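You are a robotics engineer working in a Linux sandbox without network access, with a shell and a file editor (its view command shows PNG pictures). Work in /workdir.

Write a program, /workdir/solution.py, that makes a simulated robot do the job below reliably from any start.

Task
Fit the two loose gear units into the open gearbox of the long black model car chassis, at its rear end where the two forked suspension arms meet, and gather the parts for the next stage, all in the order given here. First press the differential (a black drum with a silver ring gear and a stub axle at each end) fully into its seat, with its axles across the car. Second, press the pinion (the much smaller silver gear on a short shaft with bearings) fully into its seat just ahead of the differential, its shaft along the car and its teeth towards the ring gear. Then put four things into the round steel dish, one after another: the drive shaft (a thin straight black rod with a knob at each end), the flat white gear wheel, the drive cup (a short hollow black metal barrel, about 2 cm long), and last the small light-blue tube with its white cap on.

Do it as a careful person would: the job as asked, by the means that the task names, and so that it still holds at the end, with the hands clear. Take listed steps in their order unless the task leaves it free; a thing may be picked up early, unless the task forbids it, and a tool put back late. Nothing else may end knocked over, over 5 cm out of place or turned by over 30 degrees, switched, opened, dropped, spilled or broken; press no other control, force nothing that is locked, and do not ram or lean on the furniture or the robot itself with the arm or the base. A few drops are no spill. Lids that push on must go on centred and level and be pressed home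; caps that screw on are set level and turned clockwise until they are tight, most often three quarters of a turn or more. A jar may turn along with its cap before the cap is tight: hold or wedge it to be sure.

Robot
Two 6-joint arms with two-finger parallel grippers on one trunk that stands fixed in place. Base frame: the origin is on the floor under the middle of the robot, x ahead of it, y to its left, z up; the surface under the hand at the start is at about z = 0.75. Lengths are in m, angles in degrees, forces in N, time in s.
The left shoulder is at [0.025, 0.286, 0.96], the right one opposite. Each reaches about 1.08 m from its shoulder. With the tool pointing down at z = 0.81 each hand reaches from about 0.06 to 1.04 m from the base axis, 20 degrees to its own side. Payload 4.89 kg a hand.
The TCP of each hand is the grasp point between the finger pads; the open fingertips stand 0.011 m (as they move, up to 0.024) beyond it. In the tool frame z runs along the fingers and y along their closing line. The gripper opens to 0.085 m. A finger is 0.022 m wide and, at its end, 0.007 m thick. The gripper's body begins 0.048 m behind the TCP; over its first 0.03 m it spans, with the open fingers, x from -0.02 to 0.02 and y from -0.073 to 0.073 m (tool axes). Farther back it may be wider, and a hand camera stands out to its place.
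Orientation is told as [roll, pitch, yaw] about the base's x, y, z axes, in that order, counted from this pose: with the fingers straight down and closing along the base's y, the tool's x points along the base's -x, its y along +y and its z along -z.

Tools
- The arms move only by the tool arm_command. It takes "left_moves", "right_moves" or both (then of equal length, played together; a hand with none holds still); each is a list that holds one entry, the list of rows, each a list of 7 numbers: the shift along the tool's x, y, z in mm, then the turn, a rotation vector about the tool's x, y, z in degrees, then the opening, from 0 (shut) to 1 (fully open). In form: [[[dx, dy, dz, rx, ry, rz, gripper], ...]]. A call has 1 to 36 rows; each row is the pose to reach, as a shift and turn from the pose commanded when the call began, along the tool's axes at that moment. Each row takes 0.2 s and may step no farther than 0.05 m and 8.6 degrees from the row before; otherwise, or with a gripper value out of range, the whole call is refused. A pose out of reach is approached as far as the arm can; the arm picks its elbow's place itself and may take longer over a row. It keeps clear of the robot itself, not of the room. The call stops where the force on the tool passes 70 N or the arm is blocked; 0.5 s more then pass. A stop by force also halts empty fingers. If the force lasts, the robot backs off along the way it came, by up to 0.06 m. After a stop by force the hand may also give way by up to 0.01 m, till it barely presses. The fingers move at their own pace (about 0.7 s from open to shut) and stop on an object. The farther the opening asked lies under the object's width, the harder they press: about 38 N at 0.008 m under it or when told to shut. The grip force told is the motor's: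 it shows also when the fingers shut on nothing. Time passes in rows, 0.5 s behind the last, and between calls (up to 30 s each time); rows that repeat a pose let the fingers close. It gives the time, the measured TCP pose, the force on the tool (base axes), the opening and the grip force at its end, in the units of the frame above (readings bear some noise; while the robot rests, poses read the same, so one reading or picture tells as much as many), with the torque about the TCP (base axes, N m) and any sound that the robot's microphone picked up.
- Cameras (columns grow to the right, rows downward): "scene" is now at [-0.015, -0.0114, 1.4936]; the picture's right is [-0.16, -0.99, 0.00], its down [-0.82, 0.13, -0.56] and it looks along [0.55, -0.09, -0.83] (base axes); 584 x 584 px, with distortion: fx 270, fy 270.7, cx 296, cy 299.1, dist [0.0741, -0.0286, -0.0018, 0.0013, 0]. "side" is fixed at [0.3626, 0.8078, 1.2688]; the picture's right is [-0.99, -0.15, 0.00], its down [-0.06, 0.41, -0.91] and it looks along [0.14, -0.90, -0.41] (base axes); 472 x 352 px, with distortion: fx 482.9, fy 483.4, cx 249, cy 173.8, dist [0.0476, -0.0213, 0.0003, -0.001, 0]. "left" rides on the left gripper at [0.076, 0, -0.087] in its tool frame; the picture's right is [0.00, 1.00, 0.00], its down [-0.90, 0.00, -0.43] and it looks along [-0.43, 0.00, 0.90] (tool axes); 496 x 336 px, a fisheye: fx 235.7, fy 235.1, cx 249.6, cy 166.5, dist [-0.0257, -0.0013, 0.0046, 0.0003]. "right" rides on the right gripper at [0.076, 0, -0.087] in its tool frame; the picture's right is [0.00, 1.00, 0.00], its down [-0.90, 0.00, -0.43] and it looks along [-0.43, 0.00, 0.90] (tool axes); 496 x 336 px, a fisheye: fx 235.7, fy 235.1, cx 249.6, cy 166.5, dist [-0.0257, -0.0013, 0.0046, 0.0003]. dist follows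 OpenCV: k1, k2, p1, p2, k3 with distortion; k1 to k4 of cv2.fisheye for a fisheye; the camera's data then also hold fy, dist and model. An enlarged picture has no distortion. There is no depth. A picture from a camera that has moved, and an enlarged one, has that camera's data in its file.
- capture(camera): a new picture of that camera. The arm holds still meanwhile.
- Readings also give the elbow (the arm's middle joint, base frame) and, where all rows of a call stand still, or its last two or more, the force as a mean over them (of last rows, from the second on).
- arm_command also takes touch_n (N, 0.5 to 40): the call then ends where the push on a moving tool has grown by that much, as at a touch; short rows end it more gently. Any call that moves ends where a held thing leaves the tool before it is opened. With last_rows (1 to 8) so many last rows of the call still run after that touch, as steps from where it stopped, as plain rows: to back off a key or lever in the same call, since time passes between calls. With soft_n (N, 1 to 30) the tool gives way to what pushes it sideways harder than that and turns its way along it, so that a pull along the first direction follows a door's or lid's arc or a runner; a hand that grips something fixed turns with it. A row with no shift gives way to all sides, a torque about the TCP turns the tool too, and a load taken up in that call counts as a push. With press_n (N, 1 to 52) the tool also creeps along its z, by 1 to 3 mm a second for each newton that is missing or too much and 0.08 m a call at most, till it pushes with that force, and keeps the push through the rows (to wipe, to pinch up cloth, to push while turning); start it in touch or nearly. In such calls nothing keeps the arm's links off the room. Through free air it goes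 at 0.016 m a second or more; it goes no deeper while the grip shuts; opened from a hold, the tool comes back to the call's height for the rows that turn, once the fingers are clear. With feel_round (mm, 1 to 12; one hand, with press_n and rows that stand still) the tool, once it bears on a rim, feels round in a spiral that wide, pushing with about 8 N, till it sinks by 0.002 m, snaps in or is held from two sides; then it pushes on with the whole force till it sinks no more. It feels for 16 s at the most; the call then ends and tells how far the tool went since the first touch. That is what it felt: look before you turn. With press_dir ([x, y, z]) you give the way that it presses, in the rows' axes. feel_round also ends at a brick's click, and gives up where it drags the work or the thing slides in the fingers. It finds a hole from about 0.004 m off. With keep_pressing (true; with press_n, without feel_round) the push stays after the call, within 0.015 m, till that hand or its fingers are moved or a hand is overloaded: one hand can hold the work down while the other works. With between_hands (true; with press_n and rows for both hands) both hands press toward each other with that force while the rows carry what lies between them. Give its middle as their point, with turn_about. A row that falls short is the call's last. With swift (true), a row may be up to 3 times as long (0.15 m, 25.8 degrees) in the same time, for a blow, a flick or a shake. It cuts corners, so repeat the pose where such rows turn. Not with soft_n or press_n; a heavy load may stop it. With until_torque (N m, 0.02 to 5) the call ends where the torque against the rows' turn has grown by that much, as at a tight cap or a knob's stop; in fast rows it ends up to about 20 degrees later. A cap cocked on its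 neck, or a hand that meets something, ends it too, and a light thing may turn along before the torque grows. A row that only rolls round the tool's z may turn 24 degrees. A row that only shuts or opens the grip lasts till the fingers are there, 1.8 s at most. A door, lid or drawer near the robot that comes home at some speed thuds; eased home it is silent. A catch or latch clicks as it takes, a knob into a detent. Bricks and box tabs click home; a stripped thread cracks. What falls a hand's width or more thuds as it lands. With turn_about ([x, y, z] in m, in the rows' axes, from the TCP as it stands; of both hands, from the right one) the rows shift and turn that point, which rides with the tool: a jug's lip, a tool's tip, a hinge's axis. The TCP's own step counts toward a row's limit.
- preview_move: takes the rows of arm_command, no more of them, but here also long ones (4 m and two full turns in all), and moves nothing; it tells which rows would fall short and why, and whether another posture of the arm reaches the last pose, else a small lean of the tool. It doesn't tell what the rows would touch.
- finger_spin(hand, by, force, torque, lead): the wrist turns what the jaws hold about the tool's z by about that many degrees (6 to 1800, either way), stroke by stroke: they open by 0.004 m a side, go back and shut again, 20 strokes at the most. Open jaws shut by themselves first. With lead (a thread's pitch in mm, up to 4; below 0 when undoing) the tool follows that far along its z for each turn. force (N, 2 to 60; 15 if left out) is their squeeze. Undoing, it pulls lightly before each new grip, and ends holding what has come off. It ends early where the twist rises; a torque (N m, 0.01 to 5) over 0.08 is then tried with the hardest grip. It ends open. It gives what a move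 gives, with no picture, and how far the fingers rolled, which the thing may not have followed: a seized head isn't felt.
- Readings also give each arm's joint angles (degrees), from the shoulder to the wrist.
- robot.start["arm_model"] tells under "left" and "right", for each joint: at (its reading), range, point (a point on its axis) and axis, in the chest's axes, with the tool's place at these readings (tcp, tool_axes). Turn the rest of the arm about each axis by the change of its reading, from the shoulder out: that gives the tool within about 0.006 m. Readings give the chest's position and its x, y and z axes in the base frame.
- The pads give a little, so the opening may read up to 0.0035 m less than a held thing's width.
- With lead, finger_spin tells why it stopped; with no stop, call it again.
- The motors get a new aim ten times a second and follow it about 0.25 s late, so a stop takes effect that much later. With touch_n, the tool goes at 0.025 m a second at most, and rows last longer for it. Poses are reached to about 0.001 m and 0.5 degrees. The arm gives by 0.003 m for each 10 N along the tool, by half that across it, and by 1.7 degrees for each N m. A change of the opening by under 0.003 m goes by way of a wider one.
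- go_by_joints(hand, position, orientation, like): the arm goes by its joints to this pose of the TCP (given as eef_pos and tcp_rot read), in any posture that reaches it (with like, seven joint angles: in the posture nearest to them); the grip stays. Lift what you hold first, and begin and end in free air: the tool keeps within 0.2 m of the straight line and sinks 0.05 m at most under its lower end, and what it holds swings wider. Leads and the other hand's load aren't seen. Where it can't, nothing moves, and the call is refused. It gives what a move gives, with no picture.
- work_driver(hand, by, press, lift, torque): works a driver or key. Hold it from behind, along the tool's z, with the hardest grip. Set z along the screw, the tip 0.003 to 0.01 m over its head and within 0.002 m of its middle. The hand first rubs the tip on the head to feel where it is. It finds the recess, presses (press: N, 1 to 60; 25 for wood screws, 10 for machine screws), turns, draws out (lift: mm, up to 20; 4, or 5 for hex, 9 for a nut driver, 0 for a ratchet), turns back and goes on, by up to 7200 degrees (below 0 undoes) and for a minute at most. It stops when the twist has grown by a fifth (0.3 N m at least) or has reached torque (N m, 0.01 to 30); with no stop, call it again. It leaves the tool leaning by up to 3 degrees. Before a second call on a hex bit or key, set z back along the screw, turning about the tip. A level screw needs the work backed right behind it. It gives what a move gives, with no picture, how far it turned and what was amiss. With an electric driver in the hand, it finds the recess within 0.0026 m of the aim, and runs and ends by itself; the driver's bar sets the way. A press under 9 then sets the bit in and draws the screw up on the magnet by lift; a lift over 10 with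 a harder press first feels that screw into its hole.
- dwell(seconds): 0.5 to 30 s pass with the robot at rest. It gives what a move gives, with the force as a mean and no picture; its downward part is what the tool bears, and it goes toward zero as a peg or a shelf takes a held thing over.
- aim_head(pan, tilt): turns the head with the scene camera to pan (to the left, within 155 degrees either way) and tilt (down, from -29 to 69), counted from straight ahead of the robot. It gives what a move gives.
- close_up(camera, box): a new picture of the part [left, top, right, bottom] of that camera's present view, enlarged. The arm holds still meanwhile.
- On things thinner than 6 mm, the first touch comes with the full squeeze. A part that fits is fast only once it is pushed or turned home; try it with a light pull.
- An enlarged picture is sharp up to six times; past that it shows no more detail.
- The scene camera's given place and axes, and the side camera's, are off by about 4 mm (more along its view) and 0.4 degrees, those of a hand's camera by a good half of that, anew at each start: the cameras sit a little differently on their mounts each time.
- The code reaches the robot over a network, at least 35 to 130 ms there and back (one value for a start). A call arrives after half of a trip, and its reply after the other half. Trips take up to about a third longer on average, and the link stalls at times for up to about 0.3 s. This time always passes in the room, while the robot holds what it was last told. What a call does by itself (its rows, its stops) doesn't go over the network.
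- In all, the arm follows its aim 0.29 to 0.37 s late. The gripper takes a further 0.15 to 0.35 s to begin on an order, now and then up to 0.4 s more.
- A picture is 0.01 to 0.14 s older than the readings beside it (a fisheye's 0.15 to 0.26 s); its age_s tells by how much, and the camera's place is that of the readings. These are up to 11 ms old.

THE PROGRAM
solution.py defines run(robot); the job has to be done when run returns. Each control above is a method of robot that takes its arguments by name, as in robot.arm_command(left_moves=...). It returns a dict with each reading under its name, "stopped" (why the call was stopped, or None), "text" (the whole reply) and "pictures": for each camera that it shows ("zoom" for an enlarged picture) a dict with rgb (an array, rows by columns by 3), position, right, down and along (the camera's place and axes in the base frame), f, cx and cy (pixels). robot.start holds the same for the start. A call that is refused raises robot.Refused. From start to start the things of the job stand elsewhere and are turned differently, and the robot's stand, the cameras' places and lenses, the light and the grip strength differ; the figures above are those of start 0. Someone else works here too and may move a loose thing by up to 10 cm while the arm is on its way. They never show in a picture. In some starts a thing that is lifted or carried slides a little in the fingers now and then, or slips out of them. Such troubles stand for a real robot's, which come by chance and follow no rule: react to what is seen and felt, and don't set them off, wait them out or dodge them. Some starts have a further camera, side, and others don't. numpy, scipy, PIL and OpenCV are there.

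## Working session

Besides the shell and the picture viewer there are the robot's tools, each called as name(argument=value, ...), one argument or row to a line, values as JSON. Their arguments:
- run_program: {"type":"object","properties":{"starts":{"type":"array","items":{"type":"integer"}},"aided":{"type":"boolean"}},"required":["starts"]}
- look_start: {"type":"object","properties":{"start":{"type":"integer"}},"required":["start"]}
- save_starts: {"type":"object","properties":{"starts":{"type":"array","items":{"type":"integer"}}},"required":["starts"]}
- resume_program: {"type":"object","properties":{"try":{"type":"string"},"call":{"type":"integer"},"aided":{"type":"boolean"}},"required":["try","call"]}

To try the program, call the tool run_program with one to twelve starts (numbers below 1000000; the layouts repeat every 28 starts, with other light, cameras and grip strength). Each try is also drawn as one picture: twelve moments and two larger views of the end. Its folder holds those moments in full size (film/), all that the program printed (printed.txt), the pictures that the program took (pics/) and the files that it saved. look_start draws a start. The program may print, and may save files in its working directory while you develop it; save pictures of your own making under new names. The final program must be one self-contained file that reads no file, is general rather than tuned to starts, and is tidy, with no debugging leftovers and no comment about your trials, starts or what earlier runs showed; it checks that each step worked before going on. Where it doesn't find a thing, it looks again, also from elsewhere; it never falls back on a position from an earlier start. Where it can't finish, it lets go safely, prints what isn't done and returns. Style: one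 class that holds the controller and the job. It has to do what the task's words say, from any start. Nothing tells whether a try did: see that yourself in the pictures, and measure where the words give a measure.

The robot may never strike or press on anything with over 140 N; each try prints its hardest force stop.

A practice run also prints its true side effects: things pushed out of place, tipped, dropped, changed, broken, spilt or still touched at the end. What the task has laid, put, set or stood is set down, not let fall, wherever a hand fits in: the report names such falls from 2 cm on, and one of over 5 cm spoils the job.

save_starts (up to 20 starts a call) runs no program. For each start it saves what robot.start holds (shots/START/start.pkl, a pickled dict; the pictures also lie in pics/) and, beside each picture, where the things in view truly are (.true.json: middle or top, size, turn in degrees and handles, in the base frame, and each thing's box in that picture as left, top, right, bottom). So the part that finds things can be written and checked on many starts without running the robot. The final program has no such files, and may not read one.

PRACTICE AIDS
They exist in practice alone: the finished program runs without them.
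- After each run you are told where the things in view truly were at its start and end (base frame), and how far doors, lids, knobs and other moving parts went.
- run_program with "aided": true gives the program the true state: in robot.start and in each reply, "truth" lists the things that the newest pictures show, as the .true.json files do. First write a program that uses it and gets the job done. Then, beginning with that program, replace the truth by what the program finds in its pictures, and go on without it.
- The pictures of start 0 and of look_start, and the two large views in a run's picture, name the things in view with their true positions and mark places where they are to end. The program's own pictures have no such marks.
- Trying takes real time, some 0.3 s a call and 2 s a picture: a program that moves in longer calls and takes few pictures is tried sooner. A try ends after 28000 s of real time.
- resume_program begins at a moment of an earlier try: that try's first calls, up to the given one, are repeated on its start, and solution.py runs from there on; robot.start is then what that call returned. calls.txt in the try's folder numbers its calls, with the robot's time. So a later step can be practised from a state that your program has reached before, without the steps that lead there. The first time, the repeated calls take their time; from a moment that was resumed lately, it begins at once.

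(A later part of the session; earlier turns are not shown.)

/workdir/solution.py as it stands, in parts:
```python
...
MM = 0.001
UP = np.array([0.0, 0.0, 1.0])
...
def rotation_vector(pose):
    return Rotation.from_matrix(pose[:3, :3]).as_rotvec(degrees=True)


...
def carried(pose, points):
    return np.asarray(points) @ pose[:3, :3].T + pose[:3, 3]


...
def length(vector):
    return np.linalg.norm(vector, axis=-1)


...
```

```bash
cd /workdir && cat dev/mk.sh && sh dev/mk.sh && wc solution.py && awk 'length>120' solution.py | wc -l && sed -n 1,420p solution.py
```

```text
cd /workdir; cat dev/p[1-5].py "$@" > solution.py; python3 -c "import solution"
  943  5836 48045 solution.py
1
"""Seat the differential and the pinion in the gearbox, then gather four parts in the dish."""
from collections import namedtuple
from itertools import chain

import cv2
import numpy as np
from scipy import ndimage
from scipy.spatial.transform import Rotation

MM = 0.001
UP = np.array([0.0, 0.0, 1.0])


# ---------------------------------------------------------------- poses (4 x 4 matrices)

def shift(x=0.0, y=0.0, z=0.0):
    pose = np.eye(4)
    pose[:3, 3] = x, y, z
    return pose


def turn(x=0.0, y=0.0, z=0.0):
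    """The turn by a rotation vector in degrees."""
    pose = np.eye(4)
    pose[:3, :3] = Rotation.from_rotvec([x, y, z], degrees=True).as_matrix()
    return pose


def rotation_vector(pose):
    return Rotation.from_matrix(pose[:3, :3]).as_rotvec(degrees=True)


def place(pose):
    return pose[:3, 3].copy()


def heading(pose):
    return np.degrees(np.arctan2(pose[1, 0], pose[0, 0]))


def slope(pose):
    return np.degrees(np.arcsin(np.clip(pose[2, 0], -1, 1)))


def carried(pose, points):
    return np.asarray(points) @ pose[:3, :3].T + pose[:3, 3]


def wrap(angle):
    return (angle + 180.0) % 360.0 - 180.0


def length(vector):
    return np.linalg.norm(vector, axis=-1)


inverse = np.linalg.inv


# ---------------------------------------------------------------- the things, as convex pieces (mm)

BACKDROP, DARK, LIGHT, HIDDEN = range(4)

# pieces: (corners, tone); rest: the origin's height as the thing lies; slope: the rise of its x axis;
# period: the turn after which it looks the same; grain: the finest detail that counts; contrast: the
# relative step of a clear edge; backdrop: the tone around it; flat: the pieces are drawn in their order.
Shape = namedtuple("Shape", "pieces rest slope period grain contrast backdrop flat blue spacing face proof",
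                   defaults=(0.0, 0.0, 360, 0.1 * MM, 0.5, LIGHT, False, False, 4.0, None, 0.8))
CIRCLE = np.exp(2j * np.pi * np.arange(40) / 40)


def ring(x, radius, height=None):
    return np.stack([np.full(40, x), radius * CIRCLE.real, (height or radius) * CIRCLE.imag], axis=1) * MM


def cone(x0, radius0, x1, radius1, tone):
    return np.vstack([ring(x0, radius0), ring(x1, radius1)]), tone


def ball(x, radius):
    return np.vstack([ring(x + radius * c.real, radius * c.imag) for c in CIRCLE[2:20:2]]), DARK


def disc(x, y, z, radius, tone):
    return np.stack([x + radius * CIRCLE.real, y + radius * CIRCLE.imag, np.full(40, z)], axis=1) * MM, tone


def block(xs, ys, zs):
    return np.array([[x, y, z] for x in xs for y in ys for z in zs]) * MM


def mirrored(tone, *corners):
    return np.array([[side * x, y, z] for x, y, z in corners for side in (-1, 1)]) * MM, tone


# Long things have their axis along x: towards the ring gear, the teeth, the cap. The chassis has its
# origin in the middle of the differential's seat, x towards the ring gear's side and y to the rear.
SHAPES = {
    "differential": Shape([cone(-30.9, 4.8, -17.9, 4.8, DARK), cone(-17.9, 6, -14.1, 6, LIGHT),
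                           cone(-14.1, 4.1, -10.7, 5, DARK), cone(-10.7, 5, -8.3, 10.9, DARK),
                           cone(-8.3, 10.9, -6.6, 11.9, DARK), cone(-6.6, 11.9, 7, 11.9, DARK),
                           cone(7, 16.8, 11.2, 16.8, LIGHT), cone(11.2, 6, 17.9, 6, LIGHT),
                           cone(17.9, 4.8, 30.9, 4.8, DARK)], rest=13.9 * MM, slope=17.3, proof=0.65),
    "pinion": Shape([cone(-15.1, 2.85, -4.3, 2.85, DARK), cone(-4.3, 5.75, -0.35, 5.75, LIGHT),
                     cone(-0.35, 5.7, 0.35, 5.7, DARK), cone(0.35, 5.75, 4.3, 5.75, LIGHT),
                     cone(6.9, 5.8, 11.6, 3.3, LIGHT)], rest=5.5 * MM, proof=0.7),
    "drive shaft": Shape([cone(-27, 1.65, 27, 1.65, DARK), ball(-29, 2.9), ball(29, 2.9)],
                         rest=2.9 * MM, period=180, grain=0.3 * MM),
    "white gear": Shape([disc(0, 0, 0, 11.8, LIGHT), disc(0, 0, 0, 2.7, DARK)], rest=5 * MM, period=1,
                        grain=MM, contrast=0.08, backdrop=DARK, flat=True, face=disc(0, 0, 0, 7, LIGHT)[0]),
    "drive cup": Shape([cone(-9, 6.1, 9, 6.1, DARK)], rest=6 * MM, period=180, grain=0.4 * MM),
    "tube": Shape([(np.vstack([ring(-35, 11.5, 3), ring(16.5, 7)]), DARK), cone(16.5, 7, 19.5, 4, DARK)],
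                  rest=6 * MM, slope=4.0, grain=1.4 * MM, contrast=0.25, blue=True),
    "dish": Shape([disc(0, 0, 0, 51.3, LIGHT)], rest=21 * MM, period=1, grain=0.6 * MM, contrast=0.3,
                  proof=0.75),
    "chassis": Shape([mirrored(DARK, (92, -36, 2), (92, -265, 2), (70, -294, 2), (33, -305, 2), (82, -240, 25),
                               (82, -150, 25)),
                      mirrored(DARK, (33, -305, 2), (23, -431, 2), (15, -431, 30), (28, -295, 25)),
                      mirrored(DARK, (60, -36, 2), (60, 58, 12)),
                      (block((-24, 13), (-210, -151), (2,)), LIGHT)], grain=2 * MM, flat=True),
}
GEARBOX = Shape([disc(x, y, 0, 1.5, DARK) for x, y in ((-21.5, -23), (21.5, -23), (-25.5, 21), (25.5, 21))],
                rest=31.7 * MM, spacing=2.0)      # known by the screw holes in its four posts


def fingertip(width):
    """How far the fingertips stand beyond the TCP at an opening."""
    return np.sqrt(0.057 ** 2 - (width / 2 - 0.0055) ** 2) - 0.0329


def pads(width):
    """The fingers' two rubber pads, in the tool frame."""
    face = [(11 * x, 1.2 - 3 * x * x) for x in np.linspace(-1, 1, 11)] + [(11, -36.5), (-11, -36.5)]
    corners = np.array([[x, y, z] for x, z in face for y in (0.15, 1.7)]) * MM + [0, width / 2, fingertip(width)]
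    return Shape([(corners * [1, side, 1], DARK) for side in (-1, 1)], contrast=0.2, spacing=2.0)


def fingers(width):
    """Boxes round the fingers and their links, in the tool frame."""
    boxes = (block((-11, 11), (0, 7), (-38, -1)), block((-8, 8), (0, 15), (-38, -7)),
             block((-15, 15), (2, 45), (-70, -35)))
    return [(box + [0, width / 2, fingertip(width)]) * [1, side, 1] for box in boxes for side in (-1, 1)]


# ---------------------------------------------------------------- finding shapes in pictures

# An undistorted picture, its camera's pose and matrix, and the convex bodies that hide parts of it.
View = namedtuple("View", "rgb pose lens screens", defaults=((),))


def project(view, points):
    rays = carried(inverse(view.pose), points) @ view.lens.T
    return rays[..., :2] / np.maximum(rays[..., 2:], 10 * MM)


def pixels_per_metre(view, point):
    return view.lens[0, 0] / carried(inverse(view.pose), point)[2]


def extent(shape):
    return max(length(corners).max() for corners, _ in shape.pieces)


def lying(shape, x, y, floor, yaw):
    return shift(x, y, floor + shape.rest) @ turn(z=yaw) @ turn(y=-shape.slope)


def shade(shape, view, blur):
    """The smoothed picture in the measure in which the shape's dark parts stand out."""
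    rgb = view.rgb.astype(np.float32) + 8.0
    image = rgb.mean(axis=2)
    if shape.blue:
        tint = np.log(rgb[..., 2] / rgb[..., 0])
        image = np.interp(tint - np.median(tint), [0.1, 0.4, 0.9, 1.2], [2, 1, 1, 2]).astype(np.float32)
    return cv2.GaussianBlur(image, (0, 0), max(blur, 0.6))


def outline(shape, pose, view):
    """Points on the shape's visible edges, their normals in the picture, and the sign of the
    step in brightness along these (0 where it may go either way)."""
    pieces = [(carried(pose, corners), tone) for corners, tone in shape.pieces]
    if not shape.flat:
        pieces.sort(key=lambda piece: -length(piece[0].mean(axis=0) - place(view.pose)))
    spread = project(view, np.vstack([corners for corners, _ in pieces]))
    scale = 300.0 / np.ptp(spread, axis=0).max()
    origin = spread.min(axis=0) - 10.0 / scale
    canvas = np.full((320, 320), BACKDROP, np.uint8)
    samples = []
    for corners, tone in pieces + [(corners, HIDDEN) for corners in view.screens]:
        flat = (project(view, corners) - origin) * scale
        hull = cv2.convexHull(flat.astype(np.float32), returnPoints=False).ravel()
        cv2.fillConvexPoly(canvas, np.rint(flat[hull] * 16).astype(np.int32), tone, shift=4)
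        if tone == HIDDEN:
            continue
        following = np.roll(hull, -1)
        sides = flat[following] - flat[hull]
        ends = np.cumsum(length(sides))
        along = np.arange(1.5, ends[-1], shape.spacing)
        side = np.searchsorted(ends, along)
        back = ((ends[side] - along) / length(sides)[side])[:, None]
        points = corners[following][side] * (1 - back) + corners[hull][side] * back
        normals = sides[side][:, ::-1] * [1, -1] / length(sides)[side][:, None]
        samples.append((points, normals, np.full(len(side), tone)))
    points, normals, tones = (np.concatenate(column) for column in zip(*samples))
    flat = (project(view, points) - origin) * scale
    inside, outside, beyond = (canvas[tuple(np.rint(flat + step * normals).astype(int).T[::-1])]
                               for step in (-1.5, 2.0, 6.0))
    keep = (inside == tones) & (outside != tones) & (outside != HIDDEN) & (beyond != HIDDEN)
    outside = np.where(outside == BACKDROP, shape.backdrop, outside).astype(int)
    signs = np.sign(outside - tones) * (outside != BACKDROP)
    return points[keep], normals[keep], signs[keep]


def seek_edges(image, pixels, normals, signs, reach):
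    """Offset (pixels) and relative steepness of the best edge on each normal."""
    offsets = np.arange(-np.ceil(reach) - 1, np.ceil(reach) + 1.1, 0.5)
    path = pixels[:, None] + offsets[None, :, None] * normals[:, None]
    profile = ndimage.map_coordinates(image, [path[..., 1], path[..., 0]], order=1, mode="nearest")
    slope = np.zeros_like(profile)
    slope[:, 1:-1] = profile[:, 2:] - profile[:, :-2]
    slope = np.where(signs[:, None] == 0, np.abs(slope), slope * signs[:, None])
    peaks = (slope >= np.roll(slope, 1, axis=1)) & (slope >= np.roll(slope, -1, axis=1))
    merit = peaks * slope / profile * np.exp(-0.7 * (offsets / reach) ** 2)
    rows, best = np.arange(len(pixels)), np.argmax(merit[:, 2:-2], axis=1) + 2
    before, top, after = (slope[rows, best + step] for step in (-1, 0, 1))
    between = np.clip((after - before) / np.maximum(4 * top - 2 * before - 2 * after, 1e-9), -0.5, 0.5)
    return offsets[best] + 0.5 * between, np.maximum(top, 0) * peaks[rows, best] / profile[rows, best]


def fit(shape, guess, views, slack, reach=2.5 * MM):
    """Moves the shape onto the edges in the views. slack tells how far it may shift (mm) and turn
    (degrees) along the guess's level axes. Gives the pose and the share of its edges that are seen."""
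    axes = turn(z=heading(guess))
    slack = np.array(slack, float) * [MM, MM, MM, 1, 1, 1]

    def moved(change):
        step = change * slack
        return (shift(*place(guess)) @ axes @ shift(*step[:3]) @ turn(*step[3:])
                @ axes.T @ shift(*-place(guess)) @ guess)

    scales = [pixels_per_metre(view, place(guess)) for view in views]
    blurs = [max(shape.grain * scale, 0.7) for scale in scales]
    images = [shade(shape, view, blur) for view, blur in zip(views, blurs)]
    change, seen = np.zeros(6), []
    for narrowing in (1, 1, 0.7, 0.5, 0.35, 0.25, 0.2, 0.2):
        pose = moved(change)
        nudges = [moved(change + 1e-3 * unit) @ inverse(pose) for unit in np.eye(6)]
        terms, seen = [], []
        for view, image, scale, blur in zip(views, images, scales, blurs):
            points, normals, signs = outline(shape, pose, view)
            if len(points) < 10:
                return guess, 0.0
            pixels = project(view, points)
            tolerance = max(1.3 * blur, 0.4 * MM * scale)
            window = max(reach * narrowing * scale, 2 * tolerance)
            offsets, steepness = seek_edges(image, pixels, normals, signs, window)
            worth = np.where(signs == 0, 0.3, 1.0)
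            sure = np.minimum(steepness * 2.5 * np.hypot(blur, 1.0) / (worth * shape.contrast), 1.0)
            slopes = np.stack([((project(view, carried(nudge, points)) - pixels) * normals).sum(axis=1)
                               for nudge in nudges], axis=1) / 1e-3
            unit = window / 6
            terms.append((slopes / unit, offsets / unit, 30 * sure ** 2 * worth / worth.sum()))
            seen.append(np.average(sure * (np.abs(offsets) < tolerance), weights=worth))
        slopes, offsets, weights = (np.concatenate(column) for column in zip(*terms))
        step = np.zeros(6)
        for leniency in (6, 4, 3, 2, 2):
            trust = weights / (1 + ((offsets - slopes @ step) / leniency) ** 2) ** 2
            step = np.linalg.solve((slopes.T * trust) @ slopes + np.eye(6), (slopes.T * trust) @ offsets - change)
        change += step
    return moved(change), float(np.mean(seen))


def candidates(shape, view, poses, radius, free, count):
    """Slides each of the poses, which share one place, up to radius over the level plane; gives
    the best few matches of the shape's edge directions with the picture's."""
    centre, eye = place(poses[0]), place(view.pose)
    step = max(extent(shape) * shape.spacing / 160, 1.0 / pixels_per_metre(view, centre))
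    margin = int(1.5 * extent(shape) / step) + 2
    half = int(radius / step) + margin
    focal = (eye[2] - centre[2]) / step
    lens = np.array([[focal, 0, half - (centre[0] - eye[0]) / step],
                     [0, focal, half + (centre[1] - eye[1]) / step], [0, 0, 1]])
    above = View(None, shift(*eye) @ turn(x=180), lens, view.screens)
    warp = lens @ above.pose[:3, :3].T @ view.pose[:3, :3] @ inverse(view.lens)
    image = np.log(shade(shape, view, 0.5 * step * pixels_per_metre(view, centre)))
    image = cv2.warpPerspective(image, warp, (2 * half + 1, 2 * half + 1), borderValue=np.nan)
    down, right = np.nan_to_num(np.gradient(cv2.GaussianBlur(image, (0, 0), 1.1)))
    angle, size = np.arctan2(down, right), np.hypot(down, right)
    weight = size / (size + shape.contrast / 5)
    askew = angle - np.linspace(0, 2 * np.pi, 16, endpoint=False, dtype=np.float32)[:, None, None]
    agreement = weight * np.cos(askew), 0.5 * weight * np.cos(2 * askew)
    span = 2 * (half - margin) + 1
    scores = np.zeros((len(poses), span, span), np.float32)
    for score, pose in zip(scores, poses):
        edges = outline(shape, pose, above)
        points, normals, signs = (column[::len(column) // 100 + 1] for column in edges)
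        cells = np.clip(np.rint(project(above, points)).astype(int) - half + margin, 0, 2 * margin)
        ways = np.rint(np.arctan2(normals[:, 1], normals[:, 0]) * 8 / np.pi + 8 * (signs < 0)).astype(int) % 16
        for (column, row), way, sign in zip(cells, ways, signs):
            score += agreement[int(sign == 0)][way, row:row + span, column:column + span]
        score /= max(np.where(signs == 0, 0.5, 1.0).sum(), 1)
    best, which = np.max(scores, axis=0), np.argmax(scores, axis=0)
    if free:
        dark = image < np.nanpercentile(image, 75) - 1.0
        best *= 1 - ndimage.uniform_filter(0.7 * dark, 2 * margin)[margin:-margin, margin:-margin]
    rows, columns = np.nonzero((best == ndimage.maximum_filter(best, 7)) & (best > 0.15))
    peaks = sorted(zip(best[rows, columns], rows, columns), reverse=True)[:count]
    return [shift((column + margin - half) * step, (half - margin - row) * step) @ poses[which[row, column]]
            for _, row, column in peaks]


def plainness(shape, pose, view):
    """From 0 to 1: how far the shape stands free on a light ground, and its face, if any, is even."""
    scale = pixels_per_metre(view, place(pose))
    image = cv2.GaussianBlur(view.rgb[..., 0].astype(np.float32), (0, 0), 0.7 * MM * scale) + 8.0

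    def brightness(pixels):
        return ndimage.map_coordinates(image, pixels.T[::-1], order=1, mode="nearest")

    whole = shape._replace(pieces=[(np.vstack([corners for corners, _ in shape.pieces]), DARK)])
    points, normals, _ = outline(whole, pose, view)
    light = brightness(project(view, points) + 5 * MM * scale * normals) > 0.35 * np.percentile(image, 75)
    share = light.sum() / len(outline(whole, pose, view._replace(screens=()))[0])
    if shape.face is not None:
        face = np.log(brightness(project(view, carried(pose, shape.face))))
        share *= np.exp(-(np.std(face - np.roll(face, 3)) / 0.12) ** 2)
    return share


def search(shape, view, centre, floor, radius, yaws=None, free=True):
    """Poses of the shape lying on a floor near centre, each with a score, the best first.
    A thing that should lie free scores less amid dark clutter or half hidden."""
    if yaws is None:
        yaws = np.arange(0, shape.period, 6 if extent(shape) > 0.02 else 12)
    poses = [lying(shape, centre[0], centre[1], floor, yaw) for yaw in yaws]
    slack = (20, 20, 0.3, 0, 0, 10 * (shape.period > 1))
    found = []
    for guess in poses[:1] + candidates(shape, view, poses, radius, free, 6):
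        pose, seen = fit(shape, guess, [view], slack, max(2 * MM, extent(shape) / 15))
        found.append((pose, seen * (0.5 + 0.5 * plainness(shape, pose, view) if free else 1.0)))
    return sorted(found, key=lambda entry: -entry[1])


def search_tumbled(shape, views, centre, radius):
    """Like search, for a thing that may lie at any slope, on any ground and a little higher or lower."""
    shape, found = shape._replace(backdrop=BACKDROP), [(shift(*centre), 0.0)]
    for height in (-0.013, 0, 0.013):
        poses = [shift(*centre + height * UP) @ turn(z=yaw) @ turn(y=tip)
                 for yaw in np.arange(0, shape.period, 15) for tip in (0, 20, -20, 45, -45, 80, -80)]
        for view in views:
            found += [fit(shape, guess, views, (20, 20, 5, 0, 15, 15), 4 * MM)
                      for guess in candidates(shape, view, poses, radius, False, 3)]
    return sorted(found, key=lambda entry: -entry[1])


def distinct(found, least):
    """The best few poses with at least that score, each at a place of its own."""
    poses = []
    for pose, score in sorted(found, key=lambda entry: -entry[1]):
        if score >= least and all(length(place(pose) - place(other)) > 0.02 for other in poses):
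            poses.append(pose)
    return poses[:3]


# ---------------------------------------------------------------- the robot

DOWN = turn(y=180)                                          # the tool with its fingers straight down
MOUNT = shift(0.0757, 0, -0.087) @ turn(y=-25.5) @ turn(z=90)   # a hand's camera in the tool frame
SIDE = {"left": 1, "right": -1}
OPEN = 0.085
TRIES = 10

# A way to hold a thing: the place on its axis, its width there, how far the fingertips' middle lies
# below and beside that place, the open fingers' play, the opening asked for to grip, and the fingers'
# turn away from the axis.
Hold = namedtuple("Hold", "at width below beside play squeeze twist")


def hold_at(at, width, below, beside=0, play=9, squeeze=0, twist=0):
    return Hold(*np.multiply((at, width, below, beside, play, squeeze), MM), twist)


STUBS = {"differential": hold_at(-26, 10, 2, -5, 5), "pinion": hold_at(-11, 5.7, 2, -6.5, 6)}
HOLDS = {       # the first for a thing that lies free on the table, the others for awkward places
    "differential": [hold_at(-7, 24, 3), hold_at(0, 24, 4, -6), STUBS["differential"], hold_at(26, 10, 2, 5, 5),
                     hold_at(9, 33.6, 4, 8)],
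    "pinion": [hold_at(-6, 11.5, 3), hold_at(0, 11.5, 3), STUBS["pinion"], hold_at(0, 11.5, 3, 9),
               hold_at(0, 11.5, 3, -9), hold_at(-2, 27, 3, twist=90)],
    "drive shaft": [hold_at(0, 3.3, 2.2), hold_at(0, 3.3, 2.2), hold_at(13, 3.3, 2.2), hold_at(-13, 3.3, 2.2)],
    "white gear": [hold_at(0, 25.5, 4.2, twist=twist) for twist in (0, 90, 45, -45, 0)],
    "drive cup": [hold_at(0, 12, 4.5), hold_at(0, 12, 4), hold_at(0, 18, 4, twist=90)],
    "tube": [hold_at(7, 17, 2.8, squeeze=10), hold_at(7, 17, 2.8, squeeze=10), hold_at(-15, 21, 2, squeeze=14)],
}
SEATS = {"differential": shift(-0.6 * MM), "pinion": shift(-0.8 * MM, -26 * MM) @ turn(z=90)}
DISH_SPOTS = {"drive shaft": shift(y=-9 * MM), "white gear": shift(y=22 * MM) @ turn(z=90),
              "drive cup": shift(y=-23 * MM) @ turn(z=90), "tube": shift(y=3.5 * MM)}
DISH_FLOOR = 4 * MM

Posture = namedtuple("Posture", "bearing bend radius")


def posture(hand, tool):
    """The bearing of the arm's plane, the bend of its elbow (degrees) and the wrist's level
    distance from the shoulder at a pose of the tool."""
    wrist = place(tool) - 0.242 * tool[:3, 2] - [0.06, 0.42 * SIDE[hand], 0.96]
    bearing = np.arctan2(wrist[1], wrist[0]) + SIDE[hand] * np.arcsin(min(0.134 / length(wrist[:2]), 1.0))
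    plane = np.array([[np.cos(bearing), np.sin(bearing), 0.0], UP])
    ahead, up = plane @ tool[:3, 2]
    span = length(plane @ wrist - 0.1 * np.array([-up, ahead]) / np.hypot(ahead, up))
    bend = np.arccos(np.clip((span ** 2 - 0.425 ** 2 - 0.392 ** 2) / (2 * 0.425 * 0.392), -1, 1))
    return Posture(np.degrees(bearing), np.degrees(bend), length(wrist[:2]))


def attitude(hand, tool):
    """The tool's place, lean and yaw, the yaw counted so that the wrist stays short of its stops."""
    axis = np.cross(-UP, tool[:3, 2])
    lean = axis / max(length(axis), 1e-9) * np.degrees(np.arctan2(length(axis), -tool[2, 2]))
    bearing = posture(hand, tool).bearing
    yaw = bearing + np.clip(wrap(heading(turn(*-lean) @ tool @ DOWN) - bearing), -173, 173)
    return np.array([*place(tool), *lean, yaw])
```

```bash
cd /workdir && awk 'length>120 {print FILENAME": "FNR": "$0}' solution.py; sed -n 420,943p solution.py
```

```text
solution.py: 488:             if np.all(np.abs(carried(miss, 0.02 * UP) - 0.02 * UP) < np.multiply(within, MM)) and length(rotation_vector(miss)) < 0.6:
    return np.array([*place(tool), *lean, yaw])


class GearboxJob:
    """The controller and the job. A step that goes wrong raises RuntimeError and is tried anew."""

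    def __init__(self, robot):
        self.robot = robot
        self.readings = robot.start
        self.hand = "right"
        self.opening = {hand: OPEN for hand in SIDE}
        self.mount = {}
        self.table = 0.75
        self.gearbox = None         # the pose of the differential's seat
        self.snapped = False
        self.tiles = {}             # the head camera's enlarged views of the table
        self.where = {}             # the pose in which each thing was last seen
        self.home = {}              # the pose in which it lay before it was first taken
        self.held = None            # the name of the thing in the hand
        self.hold = None
        self.grip = None            # its pose in the tool frame

    # ------------------------------------------------------------ moving

    def tool(self):
        pose = shift(*self.readings[self.hand + "_eef_pos"])
        pose[:3, :3] = Rotation.from_euler("xyz", self.readings[self.hand + "_tcp_rot"], degrees=True).as_matrix()
        return pose @ DOWN

    def width(self):
        return self.readings[self.hand + "_width"]

    def take_readings(self, reply):
        self.readings = reply
        self.snapped |= any(line.startswith("heard") and "snap" in line for line in reply["text"].splitlines())

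    def send(self, steps, **options):
        rows = [[*map(float, step), self.opening[self.hand] / OPEN] for step in steps]
        self.take_readings(self.robot.arm_command(**{self.hand + "_moves": [rows]}, **options))

    def move(self, goal, stride=0.03, touch=None):
        """Goes straight to the goal, by stride a row. Tells whether a touch of that force ended it."""
        while True:
            here = self.tool()
            start, end = attitude(self.hand, here), attitude(self.hand, goal)
            swing = length(end[3:6] - start[3:6]) + abs(end[6] - start[6])
            count = int(max(length(end[:3] - start[:3]) / stride, swing / 6)) + 1
            steps = []
            for row in range(1, min(count + 2, 36) + 1):
                on = start + (end - start) * min(row / count, 1.0)
                step = inverse(here) @ shift(*on[:3]) @ turn(*on[3:6]) @ turn(z=on[6]) @ DOWN
                steps.append([*place(step) / MM, *rotation_vector(step)])
            self.send(steps, **({"touch_n": touch} if touch else {}))
            stopped = self.readings["stopped"]
            if stopped and touch and "as much as was asked" in stopped:
                return True
            if stopped:
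                raise RuntimeError(stopped)
            if "out of reach" in self.readings["text"] and length(place(self.tool()) - place(goal)) > 3 * MM:
                raise RuntimeError("a pose is out of the %s hand's reach" % self.hand)
            if count <= 36:
                return False

    def settle(self, goal, stride=0.03, within=(0.6, 0.6, 0.8)):
        """Goes to the goal and corrects till the tool is that near (mm, along its own axes)."""
        for _ in range(8):
            self.move(goal, stride)
            miss = inverse(goal) @ self.tool()
            if np.all(np.abs(carried(miss, 0.02 * UP) - 0.02 * UP) < np.multiply(within, MM)) and length(rotation_vector(miss)) < 0.6:
                return

    def set_jaws(self, width):
        self.opening[self.hand] = width
        self.send(np.zeros((3, 6)))

    # ------------------------------------------------------------ looking

    def close_up(self, camera, point, radius):
        """An enlarged picture of a ball round a point that is given in the camera's axes."""
        whole = self.robot.start["pictures"][camera]
        across = np.cross(point, [0, 1, 0])
        upright = np.cross(point, across)
        rim = point + radius * (np.outer(CIRCLE.real, across / length(across))
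                                + np.outer(CIRCLE.imag, upright / length(upright)))
        angles = np.arctan2(length(rim[:, :2]), rim[:, 2])
        spread = angles if whole.get("model") == "fisheye" else np.tan(angles)
        pixels = whole["f"] * rim[:, :2] * (spread / length(rim[:, :2]))[:, None] + [whole["cx"], whole["cy"]]
        size = np.array(whole["rgb"].shape[1::-1])
        half = np.clip(np.ptp(pixels, axis=0).max(), size[0] / 6, size[1]) / 2
        middle = np.clip((pixels.min(axis=0) + pixels.max(axis=0)) / 2, half, size - half)
        box = [float(value) for value in (*(middle - half), *(middle + half))]
        picture = self.robot.close_up(camera=camera, box=box)["pictures"]["zoom"]
        pose = shift(*picture["position"])
        pose[:3, :3] = np.transpose([picture["right"], picture["down"], picture["along"]])
        lens = [[picture["f"], 0, picture["cx"] - 0.5], [0, picture["f"], picture["cy"] - 0.5], [0, 0, 1]]
        return View(picture["rgb"], pose, np.array(lens))

    def look(self, point, radius):
        """The hand camera's view of a ball round a point, once the arm is at rest."""
        self.take_readings(self.robot.dwell(seconds=0.5))
        camera = self.tool() @ self.mount.get(self.hand, MOUNT)
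        screens = fingers(self.width())
        if self.held:
            screens += [carried(self.grip, corners) for corners, _ in SHAPES[self.held].pieces]
        view = self.close_up(self.hand, carried(inverse(camera), point), radius)
        return view._replace(pose=camera, screens=[carried(self.tool(), corners) for corners in screens])

    def calibrate(self):
        """Finds how the camera sits on this hand from where it sees the open fingers' pads."""
        for x, y in ((0.36, 0.42), (0.38, 0.30), (0.45, 0.20), (0.34, 0.52)):
            self.move(shift(x, y * SIDE[self.hand], self.table + 0.1) @ DOWN, 0.045)
            view = self.look(place(self.tool()), 0.06)._replace(pose=MOUNT, screens=())
            fits = [fit(pads(OPEN), shift(z=z), [view], (5, 5, 5, 0, 0, 0), reach=8 * MM) for z in (-0.005, 0, 0.005)]
            rough = max(fits, key=lambda found: found[1])[0]
            pose, seen = fit(pads(OPEN), rough, [view], (2, 2, 2, 0.3, 0.3, 0.3), reach=MM)
            if seen > 0.85:
                self.mount[self.hand] = inverse(pose) @ MOUNT
                return
        raise RuntimeError("the %s camera doesn't see its fingers" % self.hand)

    def spot(self, name):
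        """The likeliest poses of a thing in the head camera's pictures."""
        if not self.tiles:
            self.park()
            self.robot.aim_head(pan=-5, tilt=50)
            self.take_readings(self.robot.dwell(seconds=0.5))
            head = inverse(self.close_up("scene", UP, 0.5).pose)
            for centre in [(x, y) for y in (-0.07, -0.4, 0.26) for x in (0.38, 0.8)]:
                self.tiles[centre] = self.close_up("scene", carried(head, [*centre, self.table]), 0.23)
        return distinct([entry for centre, view in self.tiles.items()
                         for entry in search(SHAPES[name], view, centre, self.table, 0.26)], 0.4)

    def glance(self, name, centre):
        """The likeliest poses of a thing in a hand camera's wide view of the table round a place."""
        if not self.hover(centre):
            return []
        return distinct(search(SHAPES[name], self.look(centre, 0.15), centre, self.table, 0.13), 0.5)

    def trace(self, name, centre, radius):
        """Scored poses, from views from two sides, of a thing that may have fallen from the hand near a place."""
        shape = SHAPES[name]
        if name not in self.home or shape.flat:
            return []
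        centre = np.array([centre[0], centre[1], self.table + shape.rest + 0.013])
        views = [self.look(centre, radius + extent(shape) + 0.008) for yaw in (0, 90) if self.hover(centre, yaw)]
        return search_tumbled(shape, views, centre, radius)

    def leads(self, name):
        """Where to look for a thing: where it was, round about there, and then all over the table."""
        if name in self.where:
            yield self.where[name]
            yield from self.glance(name, place(self.where[name]))
            yield from distinct(self.trace(name, place(self.where[name]), 0.09), 0.45)
            self.tiles = {}
        yield from self.spot(name)
        for x in (0.4, 0.62, 0.84):
            for y in (-0.3, -0.1, 0.1, 0.3):
                yield from self.glance(name, np.array([x, y, self.table]))

    def examine(self, name, guess):
        """The pose of the thing if it lies flat at that place, on the table or in the dish."""
        shape, area = SHAPES[name], (place(guess), self.table, 0.025)
        inside = name != "dish" and self.in_dish(guess)
        if inside:
            area = place(self.where["dish"]), self.table + DISH_FLOOR, 0.035
        if not self.hover(area[0]):
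            return None
        pose, score = search(shape, self.look(area[0], area[2] + extent(shape)), *area, free=not inside)[0]
        return pose if score > shape.proof - (0.15 if inside else 0.05) else None

    def recognise(self, name, guess):
        """The pose of the thing if it lies at that place, flat or tumbled."""
        flat = self.examine(name, guess)
        if flat is not None and self.in_dish(flat):
            return flat
        for pose, score in self.trace(name, place(guess if flat is None else flat), 0.012)[:1]:
            if score > SHAPES[name].proof and (flat is None or length(place(pose) - place(flat)) > 3 * MM):
                return pose
        return flat

    def find(self, name):
        """Looks for a loose thing and gives its pose."""
        for guess in chain(self.leads(name), self.leads(name)):
            pose = self.recognise(name, guess)
            if pose is not None:
                self.where[name] = pose
                return pose
        raise LookupError("the %s is nowhere in sight" % name)

    def in_dish(self, pose):
        return "dish" in self.where and length((place(pose) - place(self.where["dish"]))[:2]) < 0.04

    def sight_gearbox(self, guess):
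        """The gearbox's pose as the hand's camera sees it near the guess, or None."""
        yaws = heading(guess) + np.array([0, -2, 2, -4, 4, -6, 6])
        pose = search(GEARBOX, self.look(place(guess), 0.06), place(guess), self.table, 0.035, yaws, free=False)[0][0]
        slack = (3, 3, 0.1, 0, 0, 1) if self.held else (3, 3, 3, 0, 0, 3)
        pose, seen = fit(GEARBOX, pose, [self.look(place(pose), 0.038)], slack)
        return pose if seen > 0.72 else None

    def find_gearbox(self):
        """Measures the gearbox's pose, and with it the table's height, with the open hand over it."""
        def guesses():
            if self.gearbox is not None:
                yield self.gearbox
                self.tiles = {}
            yield from (pose @ shift(z=GEARBOX.rest) for pose in self.spot("chassis"))

        for guess in guesses():
            for twist in (0, 90 * np.sign(wrap(-heading(guess)))):
                pose = self.sight_gearbox(guess) if self.hover(place(guess), heading(guess) + twist, 0.09) else None
                if pose is not None:
                    self.gearbox, self.table = pose, pose[2, 3] - GEARBOX.rest
                    return
        raise RuntimeError("the gearbox is not in sight")

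    # ------------------------------------------------------------ handling

    def choose_hand(self, *points):
        """Changes hands where the other one reaches these places with more ease."""
        def distance(hand):
            return max(posture(hand, shift(*point) @ DOWN).radius for point in points)

        nearer = min(SIDE, key=distance)
        if nearer != self.hand and distance(self.hand) > 0.62:
            self.park()
            self.hand = nearer

    def within_reach(self, tool, bend=20):
        """The pose, leaned about the fingertips so that the elbow keeps that bend and the arm isn't cramped."""
        tips = carried(tool, 0.024 * UP)
        bearing = np.radians(posture(self.hand, tool).bearing)
        for lean in sorted(range(-35, 46), key=abs):
            leaned = shift(*tips) @ turn(lean * np.sin(bearing), -lean * np.cos(bearing)) @ shift(*-tips) @ tool
            arm = posture(self.hand, leaned)
            if arm.bend > bend and arm.radius > 0.29:
                return leaned
        raise RuntimeError("a place is out of the %s hand's reach" % self.hand)

    def rise(self):
        """Draws the empty hand back along its fingers, above the things on the table, and opens it."""
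        lack = self.table + 0.09 - self.tool()[2, 3]
        if lack > 0.005:
            self.move(self.within_reach(self.tool() @ shift(z=lack / self.tool()[2, 2])), 0.015)
        self.opening[self.hand] = OPEN

    def park(self):
        self.rise()
        self.move(shift(0.42, 0.56 * SIDE[self.hand], self.table + 0.25) @ DOWN, 0.045)

    def hover(self, point, yaw=0.0, height=0.11):
        """Brings an open hand over a place. Tells whether one reaches it."""
        tool = shift(point[0], point[1], self.table + height) @ turn(z=yaw) @ DOWN
        if point[0] < 0.2 or not 0.17 < min(posture(hand, tool).radius for hand in SIDE) < 1.05:
            return False
        self.choose_hand(point)
        self.rise()
        self.move(self.within_reach(tool))
        return True

    def grasp_pose(self, pose, hold, lean):
        """The tool's pose for a hold on a thing, leaning by so much along the thing's axis."""
        return self.within_reach(pose @ shift(hold.at) @ turn(y=-lean) @ shift(hold.beside, 0, -hold.below)
                                 @ turn(z=hold.twist) @ DOWN @ shift(z=-fingertip(hold.width)))

    def approach(self, pose, hold, lean):
        self.opening[self.hand] = hold.width + hold.play
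        goal = self.grasp_pose(pose, hold, lean)
        back = max(0.04, (self.table + 0.068 - goal[2, 3]) / -goal[2, 2])
        self.move(self.within_reach(goal @ shift(z=-back)))

    def grasp(self, name, pose, hold, lean):
        """Lowers the fingers round a thing and shuts them. Tells whether there was room for that."""
        goal, start = self.grasp_pose(pose, hold, lean), self.tool()
        touched = self.move(goal @ shift(z=-0.014), 0.004, touch=3)
        if not touched:
            self.settle(goal @ shift(z=-0.014), 0.01, (1, 1, 2))
            touched = self.move(goal, 0.0015, touch=3)
        if touched:
            if self.tool()[2, 3] - goal[2, 3] > hold.below - 0.8 * MM:
                self.move(start, 0.008)
                return False
            goal[2, 3] = self.tool()[2, 3] + 0.7 * MM
        self.settle(goal, within=(0.7, 0.7, 0.5))
        self.set_jaws(hold.squeeze)
        self.home.setdefault(name, pose)
        if not 0.7 * hold.width < self.width() < hold.width + 4 * MM:
            self.set_jaws(hold.width + hold.play)
            raise RuntimeError("the fingers missed the %s" % name)
        self.held, self.hold, self.grip = name, hold, inverse(self.tool()) @ pose
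        if not hold.twist:      # the pads centre and square what they grip
            self.grip = shift(self.grip[0, 3], 0, self.grip[2, 3]) @ turn(y=180 + slope(self.grip))
        return True

    def pick(self, name, lean=0.0):
        """Takes a thing from where it lies. Tells whether it is held in the usual way."""
        shape, pose, (usual, *others) = SHAPES[name], self.where[name], HOLDS[name]
        askew = wrap(posture(self.hand, pose @ DOWN).bearing - heading(pose))
        pose = pose @ turn(z=shape.period * np.round(askew / shape.period))
        if abs(pose[2, 3] - self.table - shape.rest) < 1.5 * MM and abs(slope(pose) - shape.slope) < 0.1:
            self.approach(pose, usual, lean)
            view = self.look(place(pose), extent(shape) + 0.012)
            pose, seen = fit(shape, pose, [view], (5, 5, 0.3, 0, 0, 5 * (shape.period > 1)))
            if seen < shape.proof:
                raise RuntimeError("the %s has moved" % name)
            self.grasp(name, pose, usual, lean)
        for hold in others:
            if not self.held:
                self.approach(pose, hold, -slope(pose))
                self.grasp(name, pose, hold, -slope(pose))
        if not self.held:
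            raise RuntimeError("there is no room for the fingers at the %s" % name)
        self.move(self.within_reach(shift(z=0.033) @ self.tool()), 0.008)
        return self.hold is usual

    def let_go(self, margin=4 * MM):
        """Opens the fingers a little and draws them back along themselves."""
        self.where[self.held] = self.tool() @ self.grip
        self.held = None
        self.set_jaws(max(self.width(), self.hold.width) + margin)
        self.move(self.within_reach(self.tool() @ shift(z=-0.03)), 0.006)

    def laying_pose(self, spot, floor):
        """The tool's pose that lays the held thing on a floor at a spot, as flat as the wrist allows."""
        shape = SHAPES[self.held]
        tool = lying(shape, *place(spot)[:2], floor, heading(spot)) @ inverse(self.grip)
        lean = attitude(self.hand, tool)[3:6]
        centre = place(tool @ self.grip)
        return shift(*centre) @ turn(*-lean * max(0, 1 - 30 / max(length(lean), 1))) @ shift(*-centre) @ tool

    def set_down(self, goal):
        """Lowers the held thing from above the tool's goal till it touches, and lets it go."""
        self.move(shift(z=-4 * MM) @ goal, 0.0015, touch=2)
        self.let_go()

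    def put_back(self):
        """Lays the held thing on the table where it lay at first."""
        goal = self.within_reach(self.laying_pose(self.home[self.held], self.table))
        height = max(self.tool()[2, 3], self.table + 0.085)
        for pose in (self.tool(), goal):
            self.move(self.within_reach(shift(z=height - pose[2, 3]) @ pose), 0.015)
        self.move(shift(z=0.025) @ goal, 0.01)
        self.set_down(goal)

    def recover(self):
        """Ends with the hand empty and clear."""
        self.tiles = {}
        while self.held:
            self.take_readings(self.robot.dwell(seconds=2))
            if self.width() < self.hold.squeeze + 0.8 * MM:
                lost = self.tool() @ self.grip      # a moving hand stops well past the place of a fall
                back = place(self.where[self.held]) - place(lost)
                self.where[self.held] = shift(*back * 0.05 / max(length(back), 0.05)) @ lost
                self.held = None
                break
            try:
                self.put_back()
            except RuntimeError:
                if "left the tool" not in self.readings["text"]:
                    raise
        self.rise()

    # ------------------------------------------------------------ the gear units

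    def seat(self, name):
        """Takes one gear unit a step towards its seat, from wherever it is."""
        if self.snapped:
            return
        self.find_gearbox()
        off = inverse(self.gearbox @ SEATS[name]) @ self.find(name)
        self.choose_hand(place(self.where[name]), place(self.gearbox))
        lean = self.lean_at(self.gearbox @ SEATS[name] @ shift(HOLDS[name][0].at, 0, 0.022))
        if np.all(np.abs(place(off)) < np.multiply((5, 2, 3), MM)) and off[0, 0] > 0.99:
            self.work_home(name, off[0, 3])
        elif self.pick(name, lean if name == "differential" else 0.0):
            self.insert(name, SEATS[name] @ turn(x=0.0 if name == "differential" else -lean))
        else:
            raise RuntimeError("the %s needs a better hold" % name)
        self.press(name)
        if not self.snapped:
            raise RuntimeError("the %s hasn't snapped in" % name)

    def lean_at(self, tips):
        """The least lean across the car with which the fingertips reach this place."""
        for lean in sorted(range(-35, 36), key=abs):
            tool = shift(*place(tips)) @ turn(z=heading(self.gearbox)) @ turn(y=-lean) @ DOWN @ shift(z=-0.024)
            if posture(self.hand, tool).bend > 16:
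                return lean
        raise RuntimeError("the gearbox is out of reach")

    def insert(self, name, seat):
        """Carries the held unit over its seat, checks both, lowers it in and lets it go."""
        def tool_at(height):
            return self.within_reach(shift(z=height) @ self.gearbox @ seat @ inverse(self.grip), 12)

        over = shift(*0.6 * (place(self.gearbox) - place(self.gearbox @ seat))) @ tool_at(0.025)
        self.move(shift(*(place(self.tool()) - place(over))[:2]) @ over, 0.01)
        self.move(over, 0.02)
        pose = self.sight_gearbox(self.gearbox)
        if pose is None or length(place(pose) - place(self.gearbox)) > 0.012:
            raise RuntimeError("the chassis has moved")
        self.gearbox = pose
        self.move(tool_at(0.024), 0.004)
        self.check_grip()
        self.settle(tool_at(0.018 if name == "differential" else 0.013), 0.004, (0.4, 0.5, 1))
        if not self.move(tool_at(0.009), 0.001, touch=2):
            self.settle(tool_at(0.009), within=(0.5, 0.6, 1))
            self.move(tool_at(0), 0.0005, touch=2)
        if self.tool()[2, 3] > tool_at(0.01)[2, 3]:
            raise RuntimeError("the %s doesn't enter the gearbox" % name)
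        self.let_go(7 * MM)

    def check_grip(self):
        """Measures how the held unit has slid or tipped between the pads."""
        shape = SHAPES[self.held]._replace(backdrop=BACKDROP)
        view = self.look(place(self.tool() @ self.grip), 0.038)
        view = view._replace(pose=self.mount[self.hand], screens=fingers(self.width()))
        slack = (2, 0.3, 2, 0, 8 if self.held == "differential" else 0, 0.5)
        pose, seen = max((fit(shape, self.grip @ turn(y=tip), [view], slack) for tip in (0, slack[4], -slack[4])),
                         key=lambda found: found[1])
        sight = place(pose) - place(view.pose)
        slide = place(pose) - place(self.grip)
        slide -= sight * (slide @ sight) / (sight @ sight)      # one picture tells little about depth
        tip = rotation_vector(inverse(self.grip) @ pose)[1]
        if seen < 0.5 or length(slide) > 2 * MM or abs(tip) > 10:
            raise RuntimeError("the %s has slid in the fingers" % self.held)
        self.grip = shift(*slide) @ self.grip @ turn(y=tip)

    def press(self, name):
        """Presses on the unit's top with the shut fingers."""
        along, top = (-9 * MM, 12 * MM) if name == "differential" else (-6 * MM, 5.8 * MM)
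        tips = self.gearbox @ SEATS[name] @ shift(along, 0, top)
        goal = (shift(*place(tips)) @ turn(z=heading(self.gearbox)) @ turn(y=-self.lean_at(tips @ shift(z=0.015)))
                @ turn(z=heading(SEATS[name])) @ DOWN @ shift(z=-fingertip(0)))
        self.set_jaws(0)
        self.settle(shift(z=0.009) @ goal, 0.005, (1, 1, 2))
        self.move(shift(z=-0.006) @ goal, 0.0005, touch=9)
        self.move(self.within_reach(self.tool() @ shift(z=-0.02)), 0.005)

    def work_home(self, name, along):
        """Holds a unit that lies loose in its seat, so far along its axis, by the shaft, and presses and rocks
        it by turns. The bearings roll on a little along the seat's walls each time, till they snap in."""
        pose = self.gearbox @ SEATS[name] @ shift(min(along, 0))
        self.approach(pose, STUBS[name], 0.0)
        if not self.grasp(name, pose, STUBS[name], 0.0):
            raise RuntimeError("there is no room for the fingers at the %s" % name)
        axes = self.tool()[:3, :3].T @ pose[:3, :3]
        pressing = (-1.8, -3.6, -3.6, 0)        # a harder push on the shaft would lever the unit out
        centring = [(0, 0, 1.5)] + [(-along / MM, 0, up) for up in (1.5, *pressing)]
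        rocking = [(0, 1.2, 0), (0, 1.2, 1.4), (0, -1.2, 1.4), (0, -1.2, 0)] + [(0, 0, up) for up in pressing]
        for path in [centring] + 16 * [rocking]:
            self.send([[*axes @ step, 0, 0, 0] for step in np.repeat(path, 2, axis=0)])
            if self.snapped or self.readings["stopped"] or self.width() < 0.7 * self.hold.width:
                break
        else:
            self.snapped |= self.resists_pull()
        self.let_go()

    def resists_pull(self):
        """Lifts the held unit a little and tells whether the chassis hangs on it."""
        start = self.tool()
        self.move(shift(z=3 * MM) @ start, 0.001)
        load = -np.mean([self.robot.dwell(seconds=2)[self.hand + "_wrist_force"][2] for _ in range(5)])
        self.move(start, 0.001)
        return bool(load > 2)

    # ------------------------------------------------------------ the dish

    def gather(self, name):
        """Lays one thing in its own spot in the dish."""
        centre = place(self.find("dish"))
        if self.in_dish(self.find(name)):
            return
        self.choose_hand(place(self.where[name]), centre)
        self.pick(name)
        spot = shift(*centre) @ DISH_SPOTS[name]
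        if abs(wrap(heading(spot) - posture(self.hand, spot @ DOWN).bearing)) > 90:
            spot = spot @ turn(z=180)
        goal = self.within_reach(self.laying_pose(spot, self.table + DISH_FLOOR))
        self.move(shift(z=0.029) @ goal, 0.02)
        pose, score = search(SHAPES["dish"], self.look(centre, 0.08), centre, self.table, 0.03, free=False)[0]
        if score < 0.55 or length(place(pose) - centre) > 0.011:
            raise RuntimeError("the dish has moved")
        self.settle(shift(z=0.024) @ goal, 0.01, (1, 1, 2))
        self.set_down(goal)
        if not self.in_dish(self.find(name)):
            raise RuntimeError("the %s is not in the dish" % name)

    # ------------------------------------------------------------ the job

    def prepare(self):
        for self.hand in SIDE:
            self.calibrate()
            self.park()

    def attempt(self, step, name):
        self.snapped = False
        for _ in range(TRIES):
            try:
                step(name)
                return
            except (RuntimeError, self.robot.Refused) as trouble:
                print("Trying again:", trouble)
                self.recover()
        raise RuntimeError("too many tries")

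    def run(self):
        steps = [(self.seat, name) for name in SEATS] + [(self.gather, name) for name in DISH_SPOTS]
        try:
            self.prepare()
            while steps:
                self.attempt(*steps[0])
                steps.pop(0)
        except (RuntimeError, LookupError, self.robot.Refused) as trouble:
            print("Not done: %s (%s)" % (", ".join(name for _, name in steps), trouble))
        try:
            self.recover()
            self.park()
        except (RuntimeError, self.robot.Refused) as trouble:
            print("The %s hand isn't parked (%s)" % (self.hand, trouble))


def run(robot):
    GearboxJob(robot).run()
```

```bash
cd /workdir/dev && grep -n "0.02 \* UP) - 0.02" p*.py && python3 - <<'E'
import glob
for f in glob.glob('p[1-5].py'):
    s=open(f).read()
    a="""            if np.all(np.abs(carried(miss, 0.02 * UP) - 0.02 * UP) < np.multiply(within, MM)) and length(rotation_vector(miss)) < 0.6:
"""
    b="""            at_tips = np.abs(carried(miss, 0.02 * UP) - 0.02 * UP)
            if np.all(at_tips < np.multiply(within, MM)) and length(rotation_vector(miss)) < 0.6:
"""
    if a in s:
        s=s.replace(a,b).replace("corrects till the tool is that near (mm, along its own axes)","corrects till the fingertips are that near (mm, along the tool's axes)")
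        open(f,'w').write(s); print('ok',f)
E
cd /workdir && sh dev/mk.sh && awk 'length>120' solution.py | wc -l; python3 -m pyflakes solution.py 2>&1 | head; python3 - <<'E'
import ast,re
s=open('/workdir/solution.py').read()
t=ast.parse(s)
names=[n.name for n in ast.walk(t) if isinstance(n,(ast.FunctionDef,ast.ClassDef))]+[x.id for n in t.body if isinstance(n,ast.Assign) for y in n.targets for x in ast.walk(y) if isinstance(x,ast.Name)]
print([n for n in names if len(re.findall(r'\b'+n+r'\b',s))<2])
print(re.findall(r'open\(|truth|pickle|imwrite|import \w+',s))
E
mkdir -p dev_bak4 && cp dev/p[1-5].py dev_bak4/; md5sum solution.py
```

```text
p4.py:126:            if np.all(np.abs(carried(miss, 0.02 * UP) - 0.02 * UP) < np.multiply(within, MM)) and length(rotation_vector(miss)) < 0.6:
ok p4.py
0
python3.13: No module named pyflakes
['__init__']
['import namedtuple', 'import chain', 'import cv2', 'import numpy', 'import ndimage', 'import Rotation']
db8055e9e892ad921dc4c2b57875ce7c  solution.py
```

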